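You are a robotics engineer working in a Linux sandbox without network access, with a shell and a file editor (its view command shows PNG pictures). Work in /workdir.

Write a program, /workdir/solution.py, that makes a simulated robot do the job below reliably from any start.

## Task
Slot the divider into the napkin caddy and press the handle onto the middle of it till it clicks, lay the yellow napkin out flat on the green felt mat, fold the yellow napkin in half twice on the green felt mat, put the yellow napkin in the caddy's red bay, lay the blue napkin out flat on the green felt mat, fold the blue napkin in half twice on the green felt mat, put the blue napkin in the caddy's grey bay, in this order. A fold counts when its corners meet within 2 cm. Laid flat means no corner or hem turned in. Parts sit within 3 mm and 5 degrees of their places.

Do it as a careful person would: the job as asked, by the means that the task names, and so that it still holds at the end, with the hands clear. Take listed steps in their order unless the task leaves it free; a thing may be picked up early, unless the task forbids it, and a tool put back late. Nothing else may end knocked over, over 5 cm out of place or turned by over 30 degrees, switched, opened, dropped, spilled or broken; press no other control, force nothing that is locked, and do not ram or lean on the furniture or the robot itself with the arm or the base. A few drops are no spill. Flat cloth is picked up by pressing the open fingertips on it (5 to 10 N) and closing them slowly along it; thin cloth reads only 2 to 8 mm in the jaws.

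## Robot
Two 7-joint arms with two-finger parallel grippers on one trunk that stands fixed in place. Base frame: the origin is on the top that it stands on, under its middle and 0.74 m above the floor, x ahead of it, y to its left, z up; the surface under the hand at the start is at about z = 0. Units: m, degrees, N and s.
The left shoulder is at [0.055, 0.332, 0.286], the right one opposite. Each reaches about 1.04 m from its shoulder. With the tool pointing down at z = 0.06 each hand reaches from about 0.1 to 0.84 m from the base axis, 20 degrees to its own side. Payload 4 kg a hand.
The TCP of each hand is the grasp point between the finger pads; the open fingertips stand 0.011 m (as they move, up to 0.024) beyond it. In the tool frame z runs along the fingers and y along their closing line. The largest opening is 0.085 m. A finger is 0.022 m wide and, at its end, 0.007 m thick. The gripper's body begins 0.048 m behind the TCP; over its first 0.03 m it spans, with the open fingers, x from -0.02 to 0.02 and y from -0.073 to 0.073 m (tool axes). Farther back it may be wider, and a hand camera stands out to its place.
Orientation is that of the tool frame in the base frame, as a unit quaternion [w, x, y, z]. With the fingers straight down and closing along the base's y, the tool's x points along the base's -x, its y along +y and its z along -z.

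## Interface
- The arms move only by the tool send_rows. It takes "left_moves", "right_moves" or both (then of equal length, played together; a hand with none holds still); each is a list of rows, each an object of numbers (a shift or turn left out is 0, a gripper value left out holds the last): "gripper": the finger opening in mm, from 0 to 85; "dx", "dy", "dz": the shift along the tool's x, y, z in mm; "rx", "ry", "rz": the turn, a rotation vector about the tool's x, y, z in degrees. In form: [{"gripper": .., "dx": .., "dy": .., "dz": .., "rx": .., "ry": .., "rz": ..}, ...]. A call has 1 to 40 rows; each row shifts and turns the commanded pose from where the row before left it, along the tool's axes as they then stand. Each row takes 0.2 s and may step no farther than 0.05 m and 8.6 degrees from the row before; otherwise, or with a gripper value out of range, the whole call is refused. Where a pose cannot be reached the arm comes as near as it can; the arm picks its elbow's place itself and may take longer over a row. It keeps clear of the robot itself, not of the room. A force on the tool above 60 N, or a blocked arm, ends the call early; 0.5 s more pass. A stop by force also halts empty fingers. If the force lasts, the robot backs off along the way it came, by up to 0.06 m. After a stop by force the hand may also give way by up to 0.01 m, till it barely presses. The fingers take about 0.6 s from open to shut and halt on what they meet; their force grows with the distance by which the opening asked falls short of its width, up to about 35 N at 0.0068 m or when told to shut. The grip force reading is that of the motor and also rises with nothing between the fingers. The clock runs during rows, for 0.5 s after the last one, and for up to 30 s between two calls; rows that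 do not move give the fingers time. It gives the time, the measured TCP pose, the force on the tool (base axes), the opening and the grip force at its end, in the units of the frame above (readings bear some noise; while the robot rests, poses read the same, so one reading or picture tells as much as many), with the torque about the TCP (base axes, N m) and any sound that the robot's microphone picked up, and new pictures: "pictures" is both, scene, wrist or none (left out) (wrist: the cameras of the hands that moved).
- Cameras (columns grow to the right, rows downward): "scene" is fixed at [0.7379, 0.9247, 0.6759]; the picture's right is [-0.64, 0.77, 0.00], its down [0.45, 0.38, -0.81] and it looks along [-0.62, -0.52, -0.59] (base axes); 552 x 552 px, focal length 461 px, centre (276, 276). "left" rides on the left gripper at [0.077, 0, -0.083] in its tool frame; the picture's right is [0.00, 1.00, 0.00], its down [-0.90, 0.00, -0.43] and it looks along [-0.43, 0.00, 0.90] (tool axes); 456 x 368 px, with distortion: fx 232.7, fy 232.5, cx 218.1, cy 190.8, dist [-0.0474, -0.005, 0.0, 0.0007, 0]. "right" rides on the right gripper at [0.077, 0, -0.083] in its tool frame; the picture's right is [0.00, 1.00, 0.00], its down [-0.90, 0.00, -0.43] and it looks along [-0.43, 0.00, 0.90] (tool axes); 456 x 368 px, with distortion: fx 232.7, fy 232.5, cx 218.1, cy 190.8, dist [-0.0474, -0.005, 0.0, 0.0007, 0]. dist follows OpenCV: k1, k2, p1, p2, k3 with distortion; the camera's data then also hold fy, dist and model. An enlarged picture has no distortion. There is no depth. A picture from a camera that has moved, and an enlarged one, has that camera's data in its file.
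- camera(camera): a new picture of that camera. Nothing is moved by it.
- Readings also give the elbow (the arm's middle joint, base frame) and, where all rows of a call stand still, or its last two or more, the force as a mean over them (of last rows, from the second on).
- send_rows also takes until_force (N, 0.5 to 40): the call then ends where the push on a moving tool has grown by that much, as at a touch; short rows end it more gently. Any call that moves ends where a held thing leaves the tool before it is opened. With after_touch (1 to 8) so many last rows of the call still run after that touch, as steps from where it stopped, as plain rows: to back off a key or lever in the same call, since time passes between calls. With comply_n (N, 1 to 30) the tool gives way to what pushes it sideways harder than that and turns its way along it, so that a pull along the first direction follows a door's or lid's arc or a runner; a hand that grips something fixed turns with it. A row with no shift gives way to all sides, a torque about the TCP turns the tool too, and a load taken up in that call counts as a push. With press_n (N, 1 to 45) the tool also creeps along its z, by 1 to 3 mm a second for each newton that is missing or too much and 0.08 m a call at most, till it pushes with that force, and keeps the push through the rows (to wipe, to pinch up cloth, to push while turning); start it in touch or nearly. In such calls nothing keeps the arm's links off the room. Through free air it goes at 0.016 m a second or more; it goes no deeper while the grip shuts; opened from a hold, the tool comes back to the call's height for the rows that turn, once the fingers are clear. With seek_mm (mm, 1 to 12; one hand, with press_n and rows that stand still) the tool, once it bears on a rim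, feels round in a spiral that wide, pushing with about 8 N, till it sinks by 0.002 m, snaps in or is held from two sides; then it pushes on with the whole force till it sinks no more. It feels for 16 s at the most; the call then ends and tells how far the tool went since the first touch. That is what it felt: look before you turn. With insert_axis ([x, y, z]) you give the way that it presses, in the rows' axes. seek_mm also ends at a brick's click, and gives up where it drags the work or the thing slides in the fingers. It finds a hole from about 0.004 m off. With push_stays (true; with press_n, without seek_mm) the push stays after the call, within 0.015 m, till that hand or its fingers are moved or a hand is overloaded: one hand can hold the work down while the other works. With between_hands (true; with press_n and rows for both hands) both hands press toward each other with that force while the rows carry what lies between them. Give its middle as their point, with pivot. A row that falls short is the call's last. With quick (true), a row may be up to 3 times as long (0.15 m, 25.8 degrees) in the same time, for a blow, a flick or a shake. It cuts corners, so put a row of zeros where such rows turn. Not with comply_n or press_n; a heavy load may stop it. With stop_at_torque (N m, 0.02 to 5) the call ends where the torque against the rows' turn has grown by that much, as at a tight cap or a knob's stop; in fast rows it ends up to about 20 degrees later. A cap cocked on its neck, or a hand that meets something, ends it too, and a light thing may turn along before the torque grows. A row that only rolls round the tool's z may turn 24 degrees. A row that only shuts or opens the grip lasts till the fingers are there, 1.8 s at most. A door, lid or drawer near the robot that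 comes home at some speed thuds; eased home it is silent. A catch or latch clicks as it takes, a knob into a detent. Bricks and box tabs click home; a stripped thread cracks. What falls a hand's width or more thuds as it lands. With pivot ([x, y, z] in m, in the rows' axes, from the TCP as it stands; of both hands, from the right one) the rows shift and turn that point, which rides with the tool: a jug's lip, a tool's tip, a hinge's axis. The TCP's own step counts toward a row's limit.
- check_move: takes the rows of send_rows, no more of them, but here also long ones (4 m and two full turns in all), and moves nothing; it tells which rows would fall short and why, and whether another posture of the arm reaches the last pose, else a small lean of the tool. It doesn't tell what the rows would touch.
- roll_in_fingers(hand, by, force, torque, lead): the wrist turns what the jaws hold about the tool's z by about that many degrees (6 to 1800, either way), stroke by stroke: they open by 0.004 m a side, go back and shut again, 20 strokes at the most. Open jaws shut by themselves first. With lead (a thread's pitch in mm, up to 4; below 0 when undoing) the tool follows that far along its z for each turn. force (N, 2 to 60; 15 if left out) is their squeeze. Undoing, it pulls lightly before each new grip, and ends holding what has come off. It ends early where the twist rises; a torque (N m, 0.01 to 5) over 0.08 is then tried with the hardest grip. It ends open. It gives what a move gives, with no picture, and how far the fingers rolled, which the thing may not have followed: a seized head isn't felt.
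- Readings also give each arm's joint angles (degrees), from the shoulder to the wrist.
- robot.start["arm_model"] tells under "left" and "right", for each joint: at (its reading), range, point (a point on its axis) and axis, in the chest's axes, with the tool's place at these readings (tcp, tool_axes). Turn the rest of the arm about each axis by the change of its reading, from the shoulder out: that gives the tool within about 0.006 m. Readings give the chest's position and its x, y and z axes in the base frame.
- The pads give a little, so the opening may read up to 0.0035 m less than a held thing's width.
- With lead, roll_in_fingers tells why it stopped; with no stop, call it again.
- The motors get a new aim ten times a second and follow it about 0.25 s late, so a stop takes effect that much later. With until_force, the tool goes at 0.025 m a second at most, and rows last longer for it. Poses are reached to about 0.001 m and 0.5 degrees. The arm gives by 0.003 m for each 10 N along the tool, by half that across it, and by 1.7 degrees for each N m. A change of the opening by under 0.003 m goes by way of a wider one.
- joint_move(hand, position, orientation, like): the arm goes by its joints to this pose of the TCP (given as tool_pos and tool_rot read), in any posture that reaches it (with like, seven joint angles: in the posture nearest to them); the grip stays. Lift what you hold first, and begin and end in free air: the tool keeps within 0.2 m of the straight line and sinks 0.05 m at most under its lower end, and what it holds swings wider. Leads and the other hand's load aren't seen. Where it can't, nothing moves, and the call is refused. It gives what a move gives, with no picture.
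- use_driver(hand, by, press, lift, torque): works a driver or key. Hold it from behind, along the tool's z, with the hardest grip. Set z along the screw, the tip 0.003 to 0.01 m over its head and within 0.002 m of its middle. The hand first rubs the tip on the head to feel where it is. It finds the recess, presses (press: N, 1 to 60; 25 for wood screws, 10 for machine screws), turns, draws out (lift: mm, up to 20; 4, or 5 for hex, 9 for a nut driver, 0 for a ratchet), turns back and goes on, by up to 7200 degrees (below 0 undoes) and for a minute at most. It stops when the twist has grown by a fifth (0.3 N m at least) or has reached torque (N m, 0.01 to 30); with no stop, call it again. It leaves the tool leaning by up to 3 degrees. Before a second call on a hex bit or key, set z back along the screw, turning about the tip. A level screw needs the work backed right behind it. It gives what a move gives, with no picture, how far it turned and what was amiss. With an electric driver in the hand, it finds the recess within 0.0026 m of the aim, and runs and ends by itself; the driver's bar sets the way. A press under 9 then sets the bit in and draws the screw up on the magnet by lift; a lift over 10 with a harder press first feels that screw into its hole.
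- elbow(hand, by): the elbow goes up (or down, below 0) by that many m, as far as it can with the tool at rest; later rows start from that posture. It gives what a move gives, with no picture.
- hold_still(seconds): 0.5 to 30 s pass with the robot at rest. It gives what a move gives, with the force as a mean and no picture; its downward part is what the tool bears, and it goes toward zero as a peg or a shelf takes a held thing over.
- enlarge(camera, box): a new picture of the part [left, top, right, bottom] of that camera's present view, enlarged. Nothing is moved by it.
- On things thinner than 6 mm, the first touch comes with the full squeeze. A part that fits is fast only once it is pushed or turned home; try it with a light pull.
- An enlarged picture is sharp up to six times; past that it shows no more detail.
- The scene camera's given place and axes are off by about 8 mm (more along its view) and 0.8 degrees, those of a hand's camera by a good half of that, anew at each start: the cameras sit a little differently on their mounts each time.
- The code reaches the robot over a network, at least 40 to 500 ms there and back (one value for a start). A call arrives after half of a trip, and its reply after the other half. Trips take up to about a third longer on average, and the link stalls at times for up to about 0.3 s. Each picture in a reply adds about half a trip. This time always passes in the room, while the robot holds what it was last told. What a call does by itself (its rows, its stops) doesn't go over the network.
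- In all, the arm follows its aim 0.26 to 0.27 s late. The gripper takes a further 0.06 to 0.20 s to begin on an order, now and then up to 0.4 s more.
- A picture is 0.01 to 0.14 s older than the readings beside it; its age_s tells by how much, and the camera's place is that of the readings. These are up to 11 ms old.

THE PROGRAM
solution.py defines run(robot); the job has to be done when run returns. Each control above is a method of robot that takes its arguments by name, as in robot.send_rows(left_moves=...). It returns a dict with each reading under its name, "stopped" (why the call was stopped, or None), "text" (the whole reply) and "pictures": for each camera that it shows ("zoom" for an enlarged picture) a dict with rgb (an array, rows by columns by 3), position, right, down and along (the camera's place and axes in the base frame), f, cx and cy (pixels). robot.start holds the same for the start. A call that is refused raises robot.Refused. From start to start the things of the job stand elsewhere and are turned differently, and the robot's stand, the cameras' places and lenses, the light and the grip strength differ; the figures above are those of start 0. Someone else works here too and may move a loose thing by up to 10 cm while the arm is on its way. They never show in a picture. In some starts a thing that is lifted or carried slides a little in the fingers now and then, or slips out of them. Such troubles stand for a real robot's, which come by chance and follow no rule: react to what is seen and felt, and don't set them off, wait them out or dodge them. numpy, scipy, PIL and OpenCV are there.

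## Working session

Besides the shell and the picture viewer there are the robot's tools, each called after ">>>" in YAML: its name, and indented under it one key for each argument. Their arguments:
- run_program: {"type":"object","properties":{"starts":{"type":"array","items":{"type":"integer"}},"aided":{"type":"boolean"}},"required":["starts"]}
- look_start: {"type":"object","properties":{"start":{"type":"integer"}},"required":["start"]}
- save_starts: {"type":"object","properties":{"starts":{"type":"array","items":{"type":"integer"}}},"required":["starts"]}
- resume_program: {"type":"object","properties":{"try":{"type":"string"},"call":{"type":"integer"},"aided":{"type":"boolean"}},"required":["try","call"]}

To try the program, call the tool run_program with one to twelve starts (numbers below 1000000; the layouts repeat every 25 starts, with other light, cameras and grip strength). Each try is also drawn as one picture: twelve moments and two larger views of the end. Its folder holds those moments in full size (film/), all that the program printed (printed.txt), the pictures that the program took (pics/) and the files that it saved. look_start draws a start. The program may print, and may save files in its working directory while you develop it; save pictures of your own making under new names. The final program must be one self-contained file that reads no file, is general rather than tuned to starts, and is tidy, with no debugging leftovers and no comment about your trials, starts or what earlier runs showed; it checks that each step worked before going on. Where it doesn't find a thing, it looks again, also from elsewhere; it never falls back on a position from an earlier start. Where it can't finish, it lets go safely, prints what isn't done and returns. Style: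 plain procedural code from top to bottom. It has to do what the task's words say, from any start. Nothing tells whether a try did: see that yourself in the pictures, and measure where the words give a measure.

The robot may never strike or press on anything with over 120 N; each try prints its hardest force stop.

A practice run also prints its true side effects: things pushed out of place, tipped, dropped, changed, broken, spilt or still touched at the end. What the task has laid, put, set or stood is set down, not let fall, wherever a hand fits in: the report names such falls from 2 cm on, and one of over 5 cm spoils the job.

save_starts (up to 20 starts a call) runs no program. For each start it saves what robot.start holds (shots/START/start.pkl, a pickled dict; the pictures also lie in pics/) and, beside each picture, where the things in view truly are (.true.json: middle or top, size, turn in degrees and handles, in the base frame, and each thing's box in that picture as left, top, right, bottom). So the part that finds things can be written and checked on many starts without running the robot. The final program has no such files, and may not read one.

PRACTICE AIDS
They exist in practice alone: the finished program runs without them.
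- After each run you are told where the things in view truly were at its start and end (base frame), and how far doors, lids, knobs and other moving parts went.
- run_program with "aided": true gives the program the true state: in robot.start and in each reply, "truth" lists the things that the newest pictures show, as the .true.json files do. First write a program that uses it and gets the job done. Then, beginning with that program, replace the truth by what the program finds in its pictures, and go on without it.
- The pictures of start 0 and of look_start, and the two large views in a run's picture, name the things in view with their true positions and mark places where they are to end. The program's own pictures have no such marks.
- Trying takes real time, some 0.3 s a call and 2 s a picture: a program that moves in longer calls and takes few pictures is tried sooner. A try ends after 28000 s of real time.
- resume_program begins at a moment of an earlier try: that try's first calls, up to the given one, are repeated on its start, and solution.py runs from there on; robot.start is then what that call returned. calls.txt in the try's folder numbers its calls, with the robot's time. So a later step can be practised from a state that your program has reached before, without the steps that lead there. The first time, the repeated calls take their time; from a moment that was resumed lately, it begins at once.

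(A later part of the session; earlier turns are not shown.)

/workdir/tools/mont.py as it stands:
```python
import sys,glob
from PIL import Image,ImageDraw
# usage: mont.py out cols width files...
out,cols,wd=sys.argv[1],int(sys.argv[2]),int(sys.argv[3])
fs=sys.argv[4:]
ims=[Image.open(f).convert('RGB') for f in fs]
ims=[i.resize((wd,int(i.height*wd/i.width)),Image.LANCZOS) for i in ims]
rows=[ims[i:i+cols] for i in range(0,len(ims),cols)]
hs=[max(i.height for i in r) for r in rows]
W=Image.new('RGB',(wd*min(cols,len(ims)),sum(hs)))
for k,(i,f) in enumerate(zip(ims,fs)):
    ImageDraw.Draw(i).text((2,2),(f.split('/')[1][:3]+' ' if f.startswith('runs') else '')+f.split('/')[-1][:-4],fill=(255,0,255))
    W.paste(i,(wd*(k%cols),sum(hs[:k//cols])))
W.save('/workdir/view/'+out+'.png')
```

```bash
cd /workdir && cat src/60_spread.py; cat /tmp/st.py
```

```text
# ---------------------------------------------------------------- laying a napkin out flat

PINCH_MM = 44
LAYING_SLACK = [(18, 22, 22)] * 4 + [(18, 22, 18)] * 2


def stages(ways, first, last=None):
    return {hand: way[first:last] for hand, way in ways.items()}


def press_down(hands, press):
    for _ in range(5):
        send({hand: [{"dz": 0.0}] * 3 for hand in hands}, press_n=press)
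        if all(STATE["reply"][hand + "_contact_force"][2] > 0.6 * press for hand in hands):
            return
    raise Setback("the fingertips felt no table")


def touch_down(ways, width, press):
    """Come down from the second stance of each way to the first, and press there; a hand without a way keeps aside."""
    travel({hand: ways[hand][1] if hand in ways else REST[hand] for hand in HANDS}, grip=width, settle=0)
    move({hand: [way[0] + np.r_[up * UP, 0, 0, 0] for up in (0.03, 0.003)] for hand, way in ways.items()}, step=0.02, settle=1)
    press_down(ways, press)


def check_hold(hands):
    for hand in hands:
        if opening(hand) < 0.0006:
            raise Setback(f"the {hand} hand has no cloth")


def pinch(ways, width=PINCH_MM):
    """Press the open fingertips on the cloth and shut them along it; a hand that gets too little tries again, wider and harder."""
    def shut(hands, mm, press):
        rows = [{"gripper": float(left)} for left in np.linspace(mm, 0, round(mm / 12) + 1)[1:]] + [{"dz": 0.0}]
        send(dict.fromkeys(hands, rows), press_n=press)

    touch_down(ways, width, 6)
    shut(ways, width, 6)
    empty = [hand for hand in ways if opening(hand) < 0.0014]
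    if empty:
        dev_log("NOTE", "again", *[opening(h) for h in empty])  # DEV
        set_grip(empty, 10, 0)
        shift(empty, 0.015 * UP, step=0.005, grip=(10, width + 12))
        move({hand: [ways[hand][0] + np.r_[0.002 * UP, 0, 0, 0]] for hand in empty}, step=0.005, settle=1)
        press_down(empty, 9)
        shut(empty, width + 12, 9)
    check_hold(ways)


def let_go(ways, width=28):
    """Open a little and leave the cloth by these ways."""
    set_grip(ways, width)
    move(ways, step=0.018, settle=0)


def flat_middle():
    """Where the flat napkin's middle belongs: on the mat, and with its corners clear of the left column."""
    mat, column = STATE["mat"][0], STATE["shoulder"]["left"]
    return np.array([max(mat[0] + 0.015, column[0] + 0.19), np.clip(column[1] + 0.058, mat[1] - 0.033, mat[1])])


def laying_stances(span, way, skew, yaws):
    """Both hands' stances from holding the cloth up to leaving it, drawn along x (way: +1 or -1) over the mat."""
    mat, home = STATE["mat"][0], flat_middle()
    depth = np.interp(span, (0.25, 0.3), (0.25, 0.22))
    if way < 0:
        start, end, low = STATE["front"] + 0.032, max(home[0] - 0.105, mat[0] + 0.165 - depth), depth - 0.03
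    else:
        start, end, low = home[0] - 0.095, STATE["front"] - 0.021, depth - 0.002
    y = home[1] - 0.005 - max(0, 0.122 - span / 2)
    path = ((start, depth + 0.04), (start, low), ((start + end) / 2, low / 2 + 0.015 * way), (end - way * 0.04, 0.03), (end, 0.012), (end + 0.005, 0.08))
    return {hand: [stance((x + max(0, sign * skew), y + sign * np.sqrt(span ** 2 - skew ** 2) / 2), z, yaws[hand]) for x, z in path]
            for hand, sign in (("left", 1), ("right", -1))}


def plan_pair(points, body, skew, tug):
    """The ways on which two hands pinch these points (left, right), lift the napkin and lay it down; skew sets the left ahead."""
    line, middle = points[0] - points[1], np.mean(points, 0)
    swing, span = wrap(90 - np.degrees(skew / 0.3) - heading(line)), np.linalg.norm(line) - 0.012
    if abs(swing) > 115 or span < 0.09:
        return np.inf, None
    way = 1 if skew == 0 and (body - middle) @ toward(heading(line) - 90) < 0 else -1
    wanted = laying_stances(span, way, skew, dict.fromkeys(HANDS, heading(line) + swing))
    hang = (wanted["left"][0] + wanted["right"][0])[:2] / 2
    for hand, point, sign in zip(HANDS, points, (1, -1)):
        wanted[hand][:0] = [stance(point, MAT_TOP, heading(line))] + [
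            stance(middle + k * (hang - middle) + sign * span / 2 * toward(heading(line) + k * swing), z, heading(line) + k * swing)
            for k, z in ((0, 0.09), (0.45, 0.24))]
    cost, ways = fit_ways(wanted, [(10, 18, 0), (12, 20, 10), (18, 22, 22)] + LAYING_SLACK)
    return cost + abs(swing) / 60, lambda: spread_by_pair(ways, way, skew, tug)


def spread_by_pair(ways, way, skew, tug):
    """Lift the napkin by two points, draw it taut (with a tug, to free a caught hem) and lay it down. Gives its middle and the way it trails."""
    pinch(ways)
    move(stages(ways, 1, 4), step=0.03)
    check_hold(HANDS)
    line = (present("left") - present("right"))[:3]
    slack = (0.3 if skew or tug else 0.245) - np.linalg.norm(line)
    if slack > 0.02 and abs(force_on("left")[1] - force_on("right")[1]) < 3:
        shift(["left"], slack * unit(line), step=0.0025, until_force=4.5 if tug else 2, settle=0)
        span = np.linalg.norm((present("left") - present("right"))[:3]) - 0.008
        ways = fit_ways(laying_stances(span, way, skew, {hand: ways[hand][3][3] for hand in HANDS}), LAYING_SLACK, (0,))[1] or ways
    dev_snap("hang", np.r_[(ways["left"][-6] + ways["right"][-6])[:2] / 2, 0.16], 0.2)  # DEV
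    check_hold(HANDS)
    move(stages(ways, -6, -1), step=0.025)
    check_hold(HANDS)
    let_go(stages(ways, -1))
    return (ways["left"][-2] + ways["right"][-2])[:2] / 2 - (0.11 * way, 0), np.array([-way, 0])


def plan_trail(hand, tip):
    """The way on which one hand lifts the napkin clear by a tip and trails it out."""
    grasp, mat, sign = stance(tip["grasp"], MAT_TOP, heading(tip["inward"])), STATE["mat"][0], 1 if hand == "left" else -1
    end = np.array([mat[0] / 2 + 0.19, mat[1] - 0.07 + sign * 0.2])
    twist = np.clip(wrap(-90 * sign - grasp[3]), -70, 70)
    wanted = [grasp, at_height(grasp, 0.12)] + [stance(end - (0, sign * back), z, grasp[3] + twist)
                                                for back, z in ((0.2, 0.36), (0.4, 0.36), (0.21, 0.17), (0.05, 0.025), (0, 0.012), (0, 0.08))]
    cost, ways = fit_ways({hand: wanted}, [(20, 20, 0), (25, 20, 20)] + [(40, 30, 30)] * 3 + [(40, 20, 20)] * 3)
    return cost, lambda: trail(ways, end, np.array([0, -sign]))


def trail(ways, end, back):
    """Gives the napkin's middle and the way it trails."""
    pinch(ways)
    move(stages(ways, 1, 4), step=0.035, settle=3)
    check_hold(ways)
    move(stages(ways, 4, -1), step=0.03)
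    check_hold(ways)
    let_go(stages(ways, -1))
    return end + 0.17 * back, back


def moves_for(napkin, tips, spot, tangled):
    """The moves that may open the napkin further: their worth, the points they pinch, and their planners.

    Trailed by any tip, a heap ends in one of its own corners. Laid down by the far end and a point
    beside that corner, it shows a whole hem in one layer. Laid down by that hem, it lies open.
    Where a spot is given, the hem that is nearest to it is worth most. A tangle is pulled apart by its ends.
    """
    line, body, moves = napkin["outline"], napkin["middle"], []

    def pair(worth, a, b, skew):
        tug = tangled or spot is not None
        worth *= 1 if spot is None else np.interp(np.linalg.norm((a + b) / 2 - spot), (0.06, 0.2), (5, 1))
        moves.append((worth, [a, b], [lambda: plan_pair([a, b], body, skew, tug), lambda: plan_pair([b, a], body, -skew, tug)]))

    for tip in tips:
        moves.append((0.2 * tip["score"], [tip["grasp"]], [lambda hand=hand, tip=tip: plan_trail(hand, tip) for hand in HANDS]))
        far = max(tips, key=lambda other: np.linalg.norm(other["at"] - tip["at"]))
        axis = far["at"] - tip["at"]
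        pair(tangled * np.interp(np.linalg.norm(axis), (0.15, 0.26), (0.2, 0.25)), tip["grasp"], far["grasp"], 0.04)
        for side in (1, -1):
            beside = line[(tip["index"] + side * 75) % len(line)]
            aside = abs((beside - tip["at"]) @ toward(heading(axis) + 90))
            worth = tip["score"] * np.interp(np.linalg.norm(axis), (0.26, 0.31), (0, 1)) * np.interp(aside, (0.015, 0.06), (0.2, 0.35))
            worth *= napkin["area"] < 0.8 * SIDE ** 2
            pair(worth, beside + 0.016 * inward_at(napkin, beside) + 0.008 * unit(axis), far["grasp"], 0.06)
        for other in tips:
            hem, chord = np.roll(line, -tip["index"], 0)[:(other["index"] - tip["index"]) % len(line)], other["at"] - tip["at"]
            worth = np.interp(np.linalg.norm(chord), (0.205, 0.255, 0.283, 0.3), (0, 1, 1, 0))
            worth *= np.interp(np.abs((hem - tip["at"]) @ toward(heading(chord) + 90)).max(initial=0), (0.018, 0.04), (1, 0))
            worth *= np.interp([tip["angle"], other["angle"]], (52, 74, 115, 150), (0, 1, 1, 0.5)).prod()
            pair(1.3 * worth * np.sqrt(tip["score"] * other["score"]), tip["grasp"], other["grasp"], 0)
    return moves


def open_up(napkin, memory, spot):
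    """Make the most promising move that is within reach."""
    tips = tips_of(napkin)
    if tips and memory["trailed"] is not None:
        max(tips, key=lambda tip: tip["at"] @ memory["trailed"])["score"] = 1.0

    def free(point):
        return (clearance(np.r_[point, 0]) > 0.035 and point[0] < STATE["front"] - 0.013
                and np.linalg.norm(napkin["others"] - point, axis=1).min(initial=1) > 0.033)

    def repeats(points):
        return sum(len(tried) == len(points) and np.abs(np.subtract(tried, points)).max() < 0.025 for tried in memory["tried"][-3:])

    tangled = [len(points) for points in memory["tried"][-2:]] == [1, 1] and np.ptp(napkin["outline"], axis=0).max() < 0.28
    moves = [(worth * 0.4 ** repeats(points), points, planners)
             for worth, points, planners in moves_for(napkin, tips, spot, tangled) if worth > 0 and all(map(free, points))]
    for worth, points, planners in sorted(moves, key=lambda entry: -entry[0])[:14]:
        cost, act = min((planner() for planner in planners), key=lambda plan: plan[0])
        dev_log("choice", worth, points, cost)  # DEV
        if cost < 60:
            dev_napkin("pick", napkin, DEV["colour"], points, tips)  # DEV
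            memory["tried"].append(points)
            near, trailed = act()
            memory.update(near=near, trailed=trailed, slides=0)
            return
    raise Setback("no tip of the napkin is within reach")


def square_round_napkin(napkin):
    """The corners of the square that the napkin would fill if it lay flat, and how far and where the cloth falls short of it."""
    line = napkin["outline"][::4]

    def misses(x):
        beyond = np.abs((line - x[:2]) @ turn("z", 500 * x[2])[:2, :2]).max(1) - SIDE / 2
        return np.r_[beyond, np.repeat(np.maximum(beyond, 0), 3)]

    middle, _, angle = cv2.minAreaRect((line * 1000).astype(np.float32))
    x = least_squares(misses, np.r_[np.array(middle) / 1000, angle / 500], loss="soft_l1", f_scale=0.002).x
    square = x[:2] + SIDE / np.sqrt(2) * toward(500 * x[2] + np.arange(45, 360, 90)).T
    rim = np.linspace(square, np.roll(square, -1, 0), 20).reshape(-1, 2)
    gaps = np.linalg.norm(rim[:, None] - napkin["outline"], axis=2).min(1)
    bare = (gaps > 0.7 * gaps.max()) & (np.linalg.norm(rim - rim[gaps.argmax()], axis=1) < 0.08)
    return square, gaps.max(), rim[bare].mean(0)


def plan_slide(paths, yaws):
    stops = ((0, 0.06), (0, MAT_TOP), (1, MAT_TOP), (1, 0.06))
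    return min((fit_ways({hand: [stance(path[i], z, yaw) for i, z in stops] for hand, path in paths.items()}, [(40, 20, 15)] * 4)
                for yaw in yaws), key=lambda plan: plan[0])


def slide(plans, press, width=0):
    """Press the fingertips down and draw them along the table, by the cheapest of these plans."""
    cost, ways = min(plans, key=lambda plan: plan[0])
    dev_log("slide", cost, press)  # DEV
    if ways is None:
        raise Setback("that part of the napkin is out of reach")
    touch_down({hand: way[1::-1] for hand, way in ways.items()}, width, press)
    move({hand: [present(hand, way[1][3]) + way[2] - way[1]] for hand, way in ways.items()}, step=0.007, press_n=press, settle=0)
    move(stages(ways, 3), step=0.02, settle=0)


def stroke_out(napkin, bare):
    """Stroke a flap that lies turned in on top of the napkin out toward the place that it leaves bare."""
    crease = napkin["outline"][np.linalg.norm(napkin["outline"] - bare, axis=1).argmin()]
    out = -inward_at(napkin, crease)
    path = crease - (0.008 + 0.5 * np.linalg.norm(bare - crease)) * out, bare + 0.008 * out
    dev_napkin("stroke", napkin, DEV["colour"], path, [])  # DEV
    slide([plan_slide({hand: path}, [heading(out) + 90]) for hand in HANDS], 2.5)


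def smooth(napkin, square):
    """Draw the napkin to or fro by two corners, spreading them: wrinkles come out, and what is tucked under rolls out behind."""
    home = flat_middle()
    stops = {-1: home[0] - SIDE / 2 + 0.016, 1: STATE["front"] - 0.018}
    way = 1 if square[:, 0].mean() < (stops[1] + stops[-1]) / 2 else -1
    inner = cv2.erode(napkin["mask"].astype(np.uint8), cv2.getStructuringElement(cv2.MORPH_ELLIPSE, (37, 27)))
    inner = napkin["origin"] + CELL * np.argwhere(inner)[:, ::-1]
    inner = inner[inner[:, 0] < stops[1]]
    corners = [square[np.argmax(square @ (way, sign))] for sign in (1, -1)]
    starts = [inner[np.linalg.norm(inner - corner, axis=1).argmin()] for corner in corners]
    span = np.linalg.norm(starts[0] - starts[1])
    span += np.clip(0.6 * (SIDE - 0.023 - span), 0, 0.03)
    dev_napkin("slide", napkin, DEV["colour"], [*square, *starts], [])  # DEV
    side = home[1] - SIDE / 2 + 0.013
    slide([plan_slide({"left": (starts[0], (stops[way], side + span)), "right": (starts[1], (stops[way], side))}, (0, 90))], 3.5)


def flatten_once(napkin, memory):
    """Give the napkin's corners if it lies flat on the mat, or else make one move toward that."""
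    square, gap, bare = square_round_napkin(napkin)
    share = napkin["area"] / SIDE ** 2
    dev_log("share", share, "gap", gap, "off", beyond_mat(square).max(), "whole", napkin["whole"])  # DEV
    slides, on_mat = memory["slides"], beyond_mat(square).max() < 0.012
    if gap < np.interp(slides, (1, 4), (0.007, 0.009)) and share > 0.93 and on_mat and slides:
        dev_napkin("flat", napkin, DEV["colour"], square, [])  # DEV
        return square
    if gap > 0.075 or share < 0.62 or slides >= (5 if gap < 0.03 else 3) + (not on_mat):
        # A flaw that sliding has not cured is lifted by the hem beside it and by the hem across from it, in turn.
        beside = 2 * square.mean(0) - bare if memory["lifts"] % 2 else bare
        memory["lifts"] += slides > 0
        open_up(napkin, memory, beside if slides and share > 0.78 else None)
        return None
    memory.update(slides=slides + 1, trailed=None, near=flat_middle() + (0.02, 0))
    if slides == 2 and 0.009 < gap < 0.045:
        stroke_out(napkin, bare)
    else:
        smooth(napkin, square)
    return None


import re,glob,numpy as np,sys
def resid(c):
    best=None
    for k in range(4):
        e=c[(k+1)%4]+c[(k+3)%4]-c[(k+2)%4];s=sum(abs(np.linalg.norm(c[(k+j)%4]-c[(k+2)%4])-275) for j in(1,3))
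        if best is None or s<best[0]: best=(s,k,np.linalg.norm((c[k]-e)[:2]),c[k][2],''.join('+-'[int(v<0)] for v in (c[k]-c.mean(0))[:2]))
    return '%d%s:%dz%d'%(best[1],best[4],best[2],best[3])
for r in sorted(glob.glob('/workdir/runs/06[789]*')+glob.glob('/workdir/runs/07*')):
    out=[];n=0;c=None
    for l in open(r+'/log.txt'):
        m=re.match(r'\[(\d+) \d+s\] TRUTH \w* (\w+ napkin) (\[\[.*?\]\])',l)
        if m: c=np.array(eval(m.group(3)))*1000
        m=re.search(r'\[(\d+) .*share (\S+) gap (\S+)',l)
        if m and c is not None:
            g=float(m.group(3))*1000
            if float(m.group(2))>0.9: out.append('g%d'%g+('(%s)'%resid(c) if 13<g<20 else ''));n+=(14<g<19)and float(m.group(2))>.955
            if glob.glob(r+'/d/%03d_stroke.png'%int(m.group(1))): out.append('K')
        if 'choice' in l and out and out[-1]!='P': out.append('P')
        if 'NOTE F1' in l: out.append('F1')
    if n>=2: print(r.split('/')[-1][:3],r[-3:],' '.join(out))
```

```bash
cd /workdir && cat src/50_cloth.py; cat src/90_dev.py; ls runs/075_start931/d runs/075_start937/d
```

```text
# ---------------------------------------------------------------- seeing a napkin

CELL = 0.001
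SIDE, FIRST_STRIPE = 0.275, 0.034
NAPKINS = ("yellow", "blue")


def beyond_mat(points):
    """How far points lie beyond the mat's edge; below 0 they are on it."""
    middle, axes = STATE["mat"]
    return (np.abs((np.asarray(points)[..., :2] - middle[:2]) @ axes[:2, :2]) - MAT_HALF[:2]).max(-1)


def hull_mask(view, points, grid):
    """Which cells of a level grid lie behind the convex body round these points, as seen by a camera."""
    return sample(dict(view, free=outline_mask(view, points)), grid)[1]


def napkin_in(view, colour, middle, half=0.3, z=MAT_TOP + 0.002, within=None):
    """The napkin as seen from above: picture, mask and outline (anticlockwise, a point each mm), or None.

    It is sought between the points given as within, or else outside the caddy.
    """
    grid = level_grid(middle, half, z, CELL)
    rgb, seen = sample(view, grid)
    caddy = np.concatenate([corners_of(box[:2], box[2] + 0.003) for box in STATE["obstacles"]])
    seen &= ~hull_mask(view, caddy, grid) if within is None else hull_mask(view, within, grid)
    smooth = cv2.GaussianBlur(rgb, (0, 0), 0.8)
    dyed = opened(coloured(smooth, colour) & seen, 1)
    body = largest(opened(closed(dyed, 5), 3))
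    if body.sum() < 2500:
        return None
    near = cv2.dilate(body.astype(np.uint8), disc(8)) > 0
    mask = closed(dyed & near, 5)
    felt = opened(coloured(smooth, "felt") & seen, 2)
    if felt.sum() > 500:
        on_mat = beyond_mat(grid) < -0.004
        light = on_mat & near & seen & (smooth[..., 0] > 1.7 * np.median(smooth[felt][:, 0])) & closed(mask, 12)
        mask = (mask & ~on_mat) | closed((dyed & near) | light, 2)
    mask = ndimage.binary_fill_holes(largest(opened(mask, 1)))
    contour = max(cv2.findContours(mask.astype(np.uint8), cv2.RETR_EXTERNAL, cv2.CHAIN_APPROX_NONE)[0], key=len)[::-1, 0]
    line = ndimage.gaussian_filter1d(grid[contour[:, 1], contour[:, 0], :2], 1.2, axis=0, mode="wrap")
    length = np.r_[0, np.cumsum(np.linalg.norm(np.diff(line, axis=0), axis=1))]
    outline = np.stack([np.interp(np.arange(0, length[-1], CELL), length, c) for c in line.T], 1)
    tint = np.subtract(*chroma(smooth))
    hidden = cv2.erode(seen.astype(np.uint8), disc(3), borderValue=0) == 0
    others = opened(coloured(smooth, NAPKINS[colour == "yellow"]) | coloured(smooth, "teal"), 3) & seen
    return {"rgb": rgb, "mask": mask, "origin": grid[0, 0, :2], "outline": outline, "middle": grid[mask][:, :2].mean(0),
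            "area": mask.sum() * CELL ** 2, "hidden": hidden, "whole": (mask & hidden).sum() < 12, "eye": view["pos"],
            "paleness": 1 - tint / np.median(tint[mask]), "others": grid[others][::20, :2]}


def cell_of(napkin, xy):
    return np.clip(np.round((np.asarray(xy) - napkin["origin"]) / CELL).astype(int), 0, len(napkin["mask"]) - 1)


def value_at(napkin, name, xy):
    cell = cell_of(napkin, xy)
    return napkin[name][cell[..., 1], cell[..., 0]]


def inward_at(napkin, point):
    """The way from a point of the outline into the cloth."""
    cloth = napkin["origin"] + 2 * CELL * np.argwhere(napkin["mask"][::2, ::2])[:, ::-1]
    return unit(cloth[np.linalg.norm(cloth - point, axis=1) < 0.04].mean(0) - point)


def tips_of(napkin):
    """The outline's convex points, each with its chance of being one of the napkin's own corners.

    The stripes keep farther from a corner than from any other point of the hem.
    """
    line = napkin["outline"]

    def bend(span):
        ahead, behind = np.roll(line, -span, 0) - line, line - np.roll(line, span, 0)
        return wrap(np.degrees(np.arctan2(ahead[:, 1], ahead[:, 0]) - np.arctan2(behind[:, 1], behind[:, 0])))

    inner = cv2.erode(napkin["mask"].astype(np.uint8), disc(4)) > 0
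    stripes = napkin["origin"] + CELL * np.argwhere(inner & (napkin["paleness"] > 0.3))[:, ::-1]
    sharp = bend(6) + bend(16)
    tips = []
    for i in np.flatnonzero((sharp == ndimage.maximum_filter1d(sharp, 21, mode="wrap")) & (sharp > 55)):
        sides = [unit(line[(i + 24 * way) % len(line)] - line[(i + 4 * way) % len(line)]) for way in (1, -1)]
        angle = np.degrees(np.arccos(np.clip(sides[0] @ sides[1], -1, 1)))
        plain = np.linalg.norm(stripes - line[i], axis=1).min(initial=0.04)
        chance = np.interp(plain, (0.018, 0.027), (0.15, 0.65)) * np.interp(sharp[i], (70, 140), (0.15, 1))
        inward = inward_at(napkin, line[i])
        # Fingers that stand half on the mat's edge get a poor hold.
        grasps = [line[i] + (np.interp(angle, (50, 80), (0.031, 0.025)) + more) * inward for more in (0, 0.006, 0.012, 0.018)]
        grasp = min(grasps, key=lambda point: -0.002 < beyond_mat(point) < 0.016)
        if not value_at(napkin, "hidden", line[i]):
            tips.append({"at": line[i], "index": i, "inward": inward, "angle": angle, "score": chance, "grasp": grasp})
    return tips


def look_at_napkin(colour, near=None):
    """Look down on the napkin with the hand that is better placed; search for it if it is not near the given point."""
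    middle, yaw, looks = STATE["mat"][0][:2], 0, 0
    for lookout in middle + np.array([[0, -0.2], [0, -0.2], [0.05, 0], [0.05, -0.4], [-0.15, -0.3], [0.05, 0.1], [0.05, 0]]):
        if near is None:
            travel(REST, grip=85)
            napkin = napkin_in(snapshot("scene"), colour, middle - (0.1, 0.15), 0.38)
            near = lookout if napkin is None else napkin["middle"]
        hand = "left" if near[1] > 0.27 else "right"
        napkin = napkin_in(look_down(hand, near, 0.46 if hand == "left" else 0.38, yaw), colour, near)
        if napkin is None:
            near = None
            continue
        low, high, looks = napkin["outline"].min(0) - 0.02, napkin["outline"].max(0) + 0.02, looks + 1
        if napkin["whole"] or looks > 1:
            box = [[x, y, 0] for x in (low[0], high[0]) for y in (low[1], high[1])]
            return napkin_in(close_up(hand, box), colour, (low + high) / 2) or napkin
        near, yaw = (low + high) / 2, 90 * (high - low)[::-1].argmax() * (-1 if hand == "left" else 1)
    raise Setback(f"the {colour} napkin is not in sight")


# ---------------------------------------------------------------- DEV
import pickle, os, time, traceback, sys
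np.set_printoptions(precision=4, suppress=True, linewidth=220)
DEV = {"n": 0, "calls": 0, "truth": {}, "t0": time.time()}
def dev_log(*a):
    if DEV.get("offline"):
        if DEV["offline"] > 1: print(*a)
        return
    with open("log.txt", "a") as f: print("[%d %.0fs]" % (DEV["calls"], STATE["reply"]["t"]), *[round(float(x), 4) if isinstance(x, (float, np.floating)) else x for x in a], file=f)
def dev_view(view):
    DEV["n"] += 1
    view["id"] = "%03d_%s_%s" % (DEV["calls"], view["camera"], sys._getframe(2).f_code.co_name)
    view["truth"] = dict(DEV["truth"]); view["mat"] = STATE.get("mat"); view["caddy"] = STATE.get("caddy")
    os.makedirs("v", exist_ok=True)
    pickle.dump(view, open("v/%s.pkl" % view["id"], "wb"))
def dev_img(name, rgb):
    if DEV.get("offline"): DEV["img"] = rgb; return
    os.makedirs("d", exist_ok=True)
    cv2.imwrite("d/%03d_%s.png" % (DEV["calls"], name), np.clip(rgb, 0, 255).astype(np.uint8)[:, :, ::-1])
def dev_snap(name, p, half=0.2, camera="scene"):
    p = np.r_[p, 0][:3]
    v = close_up(camera, [p + half * np.array(d) for d in np.r_[np.eye(3), -np.eye(3)]])
    im = v["rgb"].copy()
    for n, t in DEV["truth"].items():
        if n.endswith("napkin"):
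            for i, u in enumerate(project(v, t["own_corners"]).astype(int)):
                cv2.circle(im, tuple(map(int, u)), 3, (255, 0, 0), 1); cv2.putText(im, str(i), (int(u[0]) + 4, int(u[1]) - 4), 0, 0.45, (255, 0, 0))
    dev_img(name, im)
def dev_truth(name, tag=""):
    t = DEV["truth"].get(name)
    if t:
        dev_log("TRUTH", tag, name, *[t[k] for k in ("own_corners", "lies_open", "top_z", "centre", "yaw", "tilt") if k in t])
    return t
def dev_mark(tag):
    dev_log("MARK", tag, "real", round(time.time() - DEV["t0"]))
    pickle.dump({k: v for k, v in STATE.items() if k != "robot"}, open("state_%03d.pkl" % DEV["calls"], "wb"))
class DevRobot:
    def __init__(self, robot):
        self.r = robot; self.start = robot.start; self.Refused = robot.Refused
        DEV["truth"].update({t["name"]: t for t in robot.start.get("truth", [])})
    def __getattr__(self, name):
        def call(**kw):
            r = getattr(self.r, name)(**kw); DEV["calls"] += 1
            DEV["truth"].update({t["name"]: t for t in r.get("truth", [])})
            if "t" in r:
                hs = [h for h in HANDS if h + "_moves" in kw or kw.get("hand") == h]
                st = [f.name for f in traceback.extract_stack()[:-1] if f.filename.endswith("solution.py") and f.name not in ("send", "play", "run")]
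                extra = {k: r[k] for k in r if not k.startswith(("left_", "right_", "chest", "stopped")) and "allow" not in k and k not in ("text", "t", "truth", "pictures")}
                with open("calls.log", "a") as f:
                    print(DEV["calls"], r["t"], ">".join(st[-3:]), [len(v) for k, v in kw.items() if k.endswith("moves")][:1], {k: v for k, v in kw.items() if not k.endswith("moves")} or "",
                          *["%s %s w%.1f F%s j%d/%d" % (h[0].upper(), ",".join("%.1f" % (1000 * x) for x in r[h + "_tool_pos"]), ",".join("%.1f" % x for x in r[h + "_contact_force"]) and 1000 * r[h + "_grip_width"], ",".join("%.1f" % x for x in r[h + "_contact_force"]), r[h + "_joint angles"][1], r[h + "_joint angles"][2]) for h in hs], (r["stopped"] or "")[:110], extra or "", file=f)
            return r
        return call
def dev_resume(robot):
    """Restore the state that was saved at the moment this run resumes from."""
    import glob
    if robot.start.get("t", 1) == 0: return False
    for f in sorted(glob.glob("/workdir/runs/*/state_*.pkl"), reverse=True):
        s = pickle.load(open(f, "rb"))
        if -0.3 < robot.start["t"] - s["reply"]["t"] < 6 and all(np.allclose(s["reply"][h + "_joint angles"], robot.start[h + "_joint angles"], atol=0.8) for h in HANDS):
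            STATE.update(s); STATE.setdefault("front", s["mat"][0][0] + 0.223); STATE.update(robot=robot, reply=robot.start); DEV["calls"] = int(f[-7:-4]); dev_log("RESUMED", f); return True
    raise SystemExit("no state %s" % {k: v for k, v in robot.start.items() if k == "t" or "joint" in k})
def dev_napkin(name, nap, colour, picks=(), tips=None, truth=None):
    im = np.clip(nap["rgb"] * 1.4, 0, 255).astype(np.uint8).copy()
    px = lambda p: tuple(int(v) for v in cell_of(nap, np.asarray(p)[:2]))
    for p in nap["outline"][::4]: im[px(p)[::-1]] = (255, 255, 255)
    for t in tips if tips is not None else tips_of(nap):
        cv2.circle(im, px(t["at"]), 2, (0, 255, 255), 1)
        cv2.putText(im, "%d" % (100 * t["score"] if "score" in t else t["angle"]), px(t["at"] - 0.018 * t["inward"] + [-0.008, 0.004]), 0, 0.38, (0, 255, 255))
    t = (truth or DEV["truth"]).get(colour + " napkin")
    for i, c in enumerate(t["own_corners"] if t else []):
        cv2.circle(im, px(c), 4, (255, 0, 0), 1); cv2.putText(im, str(i), px(np.array(c) + [0.005, -0.003, 0]), 0, 0.45, (255, 0, 0))
    for p in picks: cv2.drawMarker(im, px(p), (255, 0, 255), cv2.MARKER_TILTED_CROSS, 8, 2)
    c = np.clip(cell_of(nap, (nap["outline"].min(0) + nap["outline"].max(0)) / 2), 200, max(200, len(im) - 200))
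    dev_img(name, im[c[1] - 200:c[1] + 200, c[0] - 200:c[0] + 200])
def dev_tips(tag, hands=HANDS, half=0.05):
    for h in hands:
        p, r = measured(h); dev_snap(tag + h[0], p + 0.024 * r[:, 2] + 0.015 * r[:, 0], half, h)
def dev_fit(name, views, pose, share):
    dev_log("fit", name, pose[0], round(heading(pose[1][:, 0]), 2), "tilt", round(np.degrees(pose[1][2, 0]), 2), round(share, 2))
    for j, v in enumerate(views):
        im = np.clip(v["rgb"] * 1.3, 0, 255).astype(np.uint8)
        for (i, w, line, sights, count), miss in zip(*DEV["seen"]):
            if w is v:
                a, b = project(v, pose[0] + line @ pose[1].T)
                for u in (a, b): cv2.circle(im, tuple(int(round(x)) for x in u), 2, (0, 128, 255), 1)
                for u, m in zip(project(v, v["pos"] + sights @ v["axes"]), miss):
                    cv2.circle(im, tuple(int(round(x)) for x in u), 1, (0, 255, 0) if abs(m) < 1.2 else (255, 0, 255), -1)
        dev_img("fit%s%d" % (name, j), im)
def dev_error():
    e = sys.exc_info()
    dev_log("ERROR", repr(e[1]), " > ".join("%s:%d" % (f.name, f.lineno) for f in traceback.extract_tb(e[2])[-5:]))
def dev_pairs(colour):
    if colour + " napkin" not in DEV["truth"]: return [0] * 6
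    c = np.array(dev_truth(colour + " napkin")["own_corners"]); return sorted(int(1000 * np.linalg.norm(c[i] - c[j])) for i in range(4) for j in range(i))
def dev_look(colour, napkin, memory):
    p = dev_pairs(colour); dev_mark("look")
    if memory["stage"]:
        dev_log("NOTE", "F%d@%d" % (memory["stage"], DEV["calls"]), *(p[:2] if memory["stage"] == 1 else p[-1:])); dev_napkin("fold%d" % memory["stage"], napkin, colour, tips=[])
    if STATE["reply"]["t"] > DEV.get("until", 1e9) + 100 * bool(memory["stage"]): raise TimeoutError
def dev_bay(colour, napkin):
    if napkin is not None: dev_napkin("bay", napkin, colour, tips=[])
    dev_log("NOTE", "BAY", dev_pairs(colour)[-1]); dev_mark("look")
job = run
def dev_overhang(colour):
    if colour + " napkin" not in DEV["truth"]: return []
    snapshot("scene"); return (1000 * (np.array(DEV["truth"][colour + " napkin"]["own_corners"])[:, 0] - STATE["front"])).astype(int)
def dev_corners(tag):
    if DEV["colour"] + " napkin" not in DEV["truth"]: return
    dev_snap("lay" + tag, [STATE["front"] - 0.03, STATE["mat"][0][1] - 0.09, 0], 0.1); c = np.array(DEV["truth"][DEV["colour"] + " napkin"]["own_corners"])
    dev_log("NOTE", tag, *["%d:%d,%d" % (i, *(1000 * (p[:2] - [STATE["front"], STATE["mat"][0][1] - 0.032]))) for i, p in enumerate(c)])
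runs/075_start931/d:
031_pick.png
043_pick.png
050_hang.png
056_pick.png
063_hang.png
069_slide.png
077_slide.png
086_stroke.png
094_slide.png
102_slide.png
110_slide.png
118_pick.png
125_hang.png
131_slide.png
139_slide.png
147_stroke.png

runs/075_start937/d:
031_pick.png
044_pick.png
051_hang.png
057_pick.png
064_hang.png
070_slide.png
078_slide.png
087_stroke.png
095_slide.png
103_slide.png
111_pick.png
118_hang.png
124_slide.png
132_slide.png
140_stroke.png
148_slide.png
156_slide.png
164_pick.png
171_hang.png
```

```bash
cd /workdir && python3 tools/mont.py a 4 400 runs/075_start931/d/{069_slide,077_slide,094_slide,139_slide}.png runs/075_start937/d/{070_slide,078_slide,095_slide,132_slide}.png; grep -E "TRUTH|share" runs/075_start931/log.txt | cut -c1-230 | head -40
```

```text
[31 85s] TRUTH  yellow napkin [[0.413, 0.069, 0.001], [0.431, 0.152, 0.001], [0.286, 0.242, 0.005], [0.305, 0.11, 0.001]] 0.3 0.057 [0.372, 0.165, 0.02]
[31 85s] share 0.2858 gap 0.1971 off 0.299 whole True
[43 122s] TRUTH  yellow napkin [[0.34, 0.175, 0.003], [0.37, 0.277, 0.004], [0.304, 0.489, 0.016], [0.301, 0.328, 0.004]] 0.38 0.036 [0.327, 0.348, 0.013]
[43 122s] share 0.3418 gap 0.1788 off 0.0809 whole True
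[56 166s] TRUTH  yellow napkin [[0.225, 0.173, 0.003], [0.369, 0.399, 0.004], [0.138, 0.497, 0.02], [0.231, 0.349, 0.006]] 0.63 0.029 [0.211, 0.363, 0.007]
[56 166s] share 0.6043 gap 0.1414 off 0.0709 whole True
[69 206s] TRUTH  yellow napkin [[0.467, 0.223, 0.002], [0.471, 0.492, 0.005], [0.217, 0.498, 0.004], [0.227, 0.258, 0.004]] 0.9 0.021 [0.346, 0.366, 0.004]
[69 206s] share 0.886 gap 0.036 off 0.0402 whole True
[77 227s] TRUTH  yellow napkin [[0.404, 0.21, 0.004], [0.413, 0.484, 0.008], [0.141, 0.503, 0.004], [0.144, 0.244, 0.004]] 1.0 0.016 [0.272, 0.357, 0.004]
[77 227s] share 0.9825 gap 0.017 off -0.0101 whole True
[86 251s] TRUTH  yellow napkin [[0.475, 0.242, 0.001], [0.464, 0.51, 0.001], [0.188, 0.508, 0.004], [0.215, 0.251, 0.004]] 0.99 0.009 [0.331, 0.374, 0.004]
[86 251s] share 0.9734 gap 0.0177 off 0.0386 whole True
[94 273s] TRUTH  yellow napkin [[0.449, 0.21, 0.001], [0.437, 0.484, 0.003], [0.161, 0.478, 0.004], [0.187, 0.219, 0.004]] 1.0 0.009 [0.305, 0.344, 0.004]
[94 273s] share 0.9827 gap 0.0166 off 0.011 whole True
[102 293s] TRUTH  yellow napkin [[0.402, 0.218, 0.004], [0.405, 0.491, 0.004], [0.129, 0.502, 0.004], [0.142, 0.241, 0.004]] 1.0 0.008 [0.265, 0.359, 0.004]
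[102 293s] share 0.9881 gap 0.0166 off -0.0174 whole True
[110 315s] TRUTH  yellow napkin [[0.471, 0.241, 0.001], [0.461, 0.51, 0.001], [0.185, 0.511, 0.004], [0.209, 0.252, 0.004]] 0.99 0.008 [0.327, 0.374, 0.004]
[110 315s] share 0.9825 gap 0.0175 off 0.033 whole True
[118 336s] TRUTH  yellow napkin [[0.407, 0.227, 0.004], [0.408, 0.5, 0.004], [0.131, 0.508, 0.004], [0.147, 0.246, 0.004]] 1.0 0.008 [0.268, 0.367, 0.004]
[118 336s] share 0.9933 gap 0.0161 off -0.026 whole True
[131 379s] TRUTH  yellow napkin [[0.484, 0.233, -0.004], [0.469, 0.499, 0.001], [0.209, 0.508, 0.004], [0.226, 0.249, 0.004]] 0.94 0.019 [0.345, 0.368, 0.004]
[131 379s] share 0.929 gap 0.0189 off 0.0469 whole True
[139 400s] TRUTH  yellow napkin [[0.401, 0.214, 0.004], [0.412, 0.488, 0.004], [0.137, 0.505, 0.004], [0.142, 0.245, 0.004]] 1.0 0.009 [0.269, 0.359, 0.004]
[139 400s] share 0.9911 gap 0.0168 off -0.0133 whole True
[147 422s] TRUTH  yellow napkin [[0.474, 0.243, 0.001], [0.464, 0.511, 0.001], [0.187, 0.509, 0.004], [0.215, 0.25, 0.004]] 0.98 0.01 [0.33, 0.374, 0.004]
[147 422s] share 0.9753 gap 0.0178 off 0.0367 whole True
[155 444s] TRUTH  yellow napkin [[0.449, 0.212, 0.001], [0.438, 0.487, 0.003], [0.16, 0.478, 0.004], [0.187, 0.219, 0.004]] 1.0 0.008 [0.304, 0.345, 0.004]
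```

View /workdir/view/a.png

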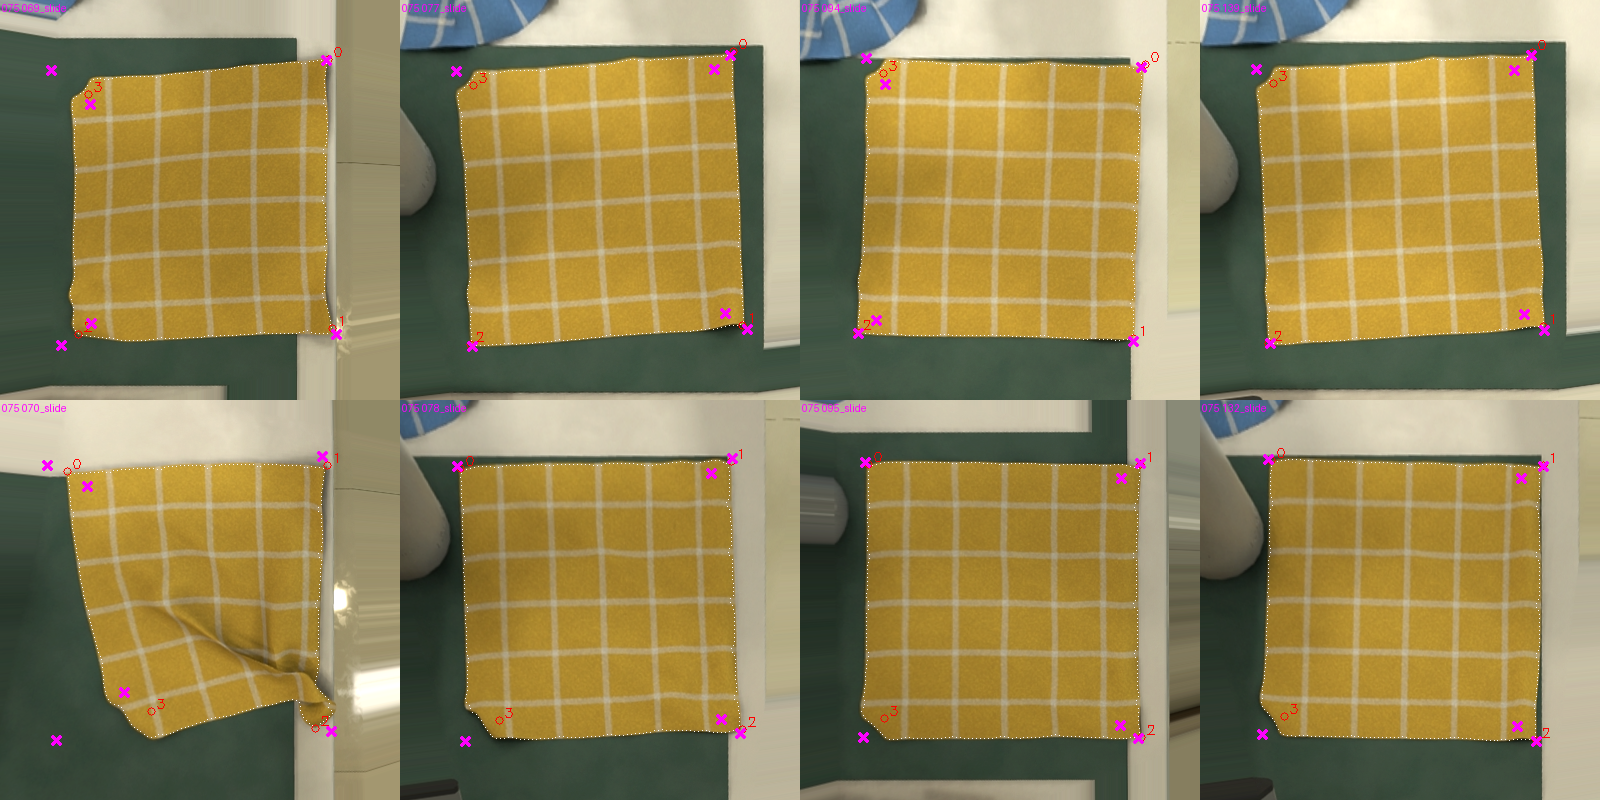

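```bash
cd /workdir && grep -E "TRUTH|share" runs/075_start937/log.txt | cut -c1-230 | tail -22; python3 /tmp/st.py; python3 tools/mont.py a 3 500 runs/075_start931/d/{063_hang,118_pick,125_hang}.png runs/075_start937/d/{118_hang,164_pick,171_hang}.png
```

```text
[78 225s] share 0.9602 gap 0.0243 off 0.0128 whole True
[87 245s] TRUTH  yellow napkin [[0.151, 0.258, 0.004], [0.424, 0.26, 0.001], [0.425, 0.53, 0.001], [0.166, 0.512, 0.004]] 0.99 0.011 [0.286, 0.394, 0.004]
[87 245s] share 0.9602 gap 0.0176 off 0.0394 whole True
[95 262s] TRUTH  yellow napkin [[0.126, 0.284, 0.004], [0.398, 0.284, 0.001], [0.399, 0.557, 0.004], [0.142, 0.538, 0.004]] 1.0 0.009 [0.261, 0.42, 0.004]
[95 262s] share 0.9827 gap 0.0155 off 0.0148 whole True
[103 282s] TRUTH  yellow napkin [[0.142, 0.27, 0.004], [0.415, 0.255, 0.001], [0.426, 0.531, 0.001], [0.168, 0.521, 0.004]] 1.0 0.009 [0.283, 0.399, 0.004]
[103 282s] share 0.9725 gap 0.0176 off 0.0403 whole True
[111 299s] TRUTH  yellow napkin [[0.113, 0.263, 0.004], [0.387, 0.261, 0.003], [0.389, 0.536, 0.004], [0.131, 0.519, 0.004]] 1.0 0.009 [0.249, 0.399, 0.004]
[111 299s] share 0.9842 gap 0.0162 off 0.0031 whole True
[124 338s] TRUTH  yellow napkin [[0.159, 0.249, 0.004], [0.426, 0.249, 0.001], [0.423, 0.52, 0.002], [0.186, 0.502, 0.004]] 0.95 0.014 [0.295, 0.384, 0.004]
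[124 338s] share 0.9474 gap 0.0227 off 0.0432 whole True
[132 356s] TRUTH  yellow napkin [[0.113, 0.258, 0.004], [0.385, 0.263, 0.004], [0.378, 0.538, 0.004], [0.126, 0.514, 0.004]] 1.0 0.012 [0.246, 0.397, 0.004]
[132 356s] share 0.9855 gap 0.0172 off 0.0024 whole True
[140 374s] TRUTH  yellow napkin [[0.155, 0.253, 0.004], [0.426, 0.256, 0.0], [0.424, 0.531, 0.001], [0.168, 0.509, 0.004]] 1.0 0.009 [0.288, 0.391, 0.004]
[140 374s] share 0.9685 gap 0.0189 off 0.0418 whole True
[148 390s] TRUTH  yellow napkin [[0.126, 0.282, 0.004], [0.398, 0.286, 0.001], [0.393, 0.561, 0.001], [0.136, 0.538, 0.004]] 1.0 0.009 [0.259, 0.42, 0.004]
[148 390s] share 0.9805 gap 0.0169 off 0.013 whole True
[156 410s] TRUTH  yellow napkin [[0.154, 0.261, 0.004], [0.425, 0.255, 0.001], [0.428, 0.532, 0.0], [0.172, 0.516, 0.004]] 1.0 0.009 [0.29, 0.395, 0.004]
[156 410s] share 0.9724 gap 0.0182 off 0.0424 whole True
[164 428s] TRUTH  yellow napkin [[0.114, 0.263, 0.004], [0.388, 0.265, 0.003], [0.384, 0.542, 0.004], [0.126, 0.521, 0.004]] 1.0 0.009 [0.248, 0.402, 0.004]
[164 428s] share 0.9909 gap 0.0163 off 0.0026 whole True
[177 468s] TRUTH  yellow napkin [[0.408, 0.266, 0.001], [0.432, 0.527, -0.005], [0.159, 0.529, 0.004], [0.179, 0.274, 0.004]] 0.96 0.017 [0.298, 0.391, 0.004]
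067 507 g13(2++:5z14) g13(2++:15z10) g5 F1 P g27 g20 g20 K g15(1--:17z4) g15(1--:16z4) P g15(2+-:25z21) g16(1--:15z4) K g14(1--:15z4) g15(1--:16z4) P
067 520 g19(3--:20z4) g20 K g18(3--:22z4) g17(3--:20z4) P g18(1++:8z1) g6 F1 P g13(3-+:17z14)
071 604 g21 g7 F1 P g18(0+-:36z12) g15(0+-:28z18) K g14(0+-:23z16) g17(0+-:34z11) g16(0+-:29z16) P g18(3++:28z4) g21 g18(0+-:22z17) K g18(0+-:22z17) g17(0+-:30z12) g19(0+-:24z18) P g19(0+-:33z19) g16(0+-:29z18) g25 K g22 g12
071 611 g8 g5 F1 P g17(1-+:30z4) g19(1-+:31z4) K g17(1-+:28z4) g18(1-+:31z4) g17(1-+:29z4) P g21 g17(1-+:25z4) g18(1-+:28z4) K g17(1-+:26z4) g17(1-+:31z4) g16(1-+:28z4) P g17(2-+:14z5) g9 g7 F1 P
071 613 g22 g15(3++:8z23) g14(0+-:10z1) K g8 g6 F1 P g20 g9 g8 g9 g8 g8 F1 P g17(1--:23z17) g11
072 704 g18(3+-:6z1) g19(1-+:29z4) g17(1-+:26z4) K g15(1-+:23z4) g15(1-+:23z4) g16(1-+:25z4) g16(1-+:28z4) P g22 g8 F1
072 707 g23 g18(3-+:22z4) K g14(3-+:22z4) g15(3-+:19z4) g16(3-+:23z4) g14(3-+:19z4) P g21 g6 F1
073 808 g39 g19(3-+:24z4) g16(3-+:23z4) K g15(3-+:19z4) g18(3-+:24z4) g16(3-+:20z4) P g18(3-+:12z4) g17(3-+:17z4) g17(3-+:19z4) K g16(3-+:20z4) g17(3-+:22z4) g17(3-+:21z4) g16(3-+:20z4) P
075 931 g17(3--:19z4) g17(3--:19z4) K g16(3--:20z4) g16(3--:20z4) g17(3--:17z4) g16(3--:20z4) P g18(3--:7z4) g16(3--:21z4) g17(3--:20z4) K
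075 937 g24 g17(3-+:21z4) K g15(3-+:24z4) g17(3-+:29z4) g16(3-+:24z4) P g22 g17(3-+:27z4) g18(3-+:24z4) K g16(3-+:24z4) g18(3-+:26z4) g16(3-+:24z4) P
```

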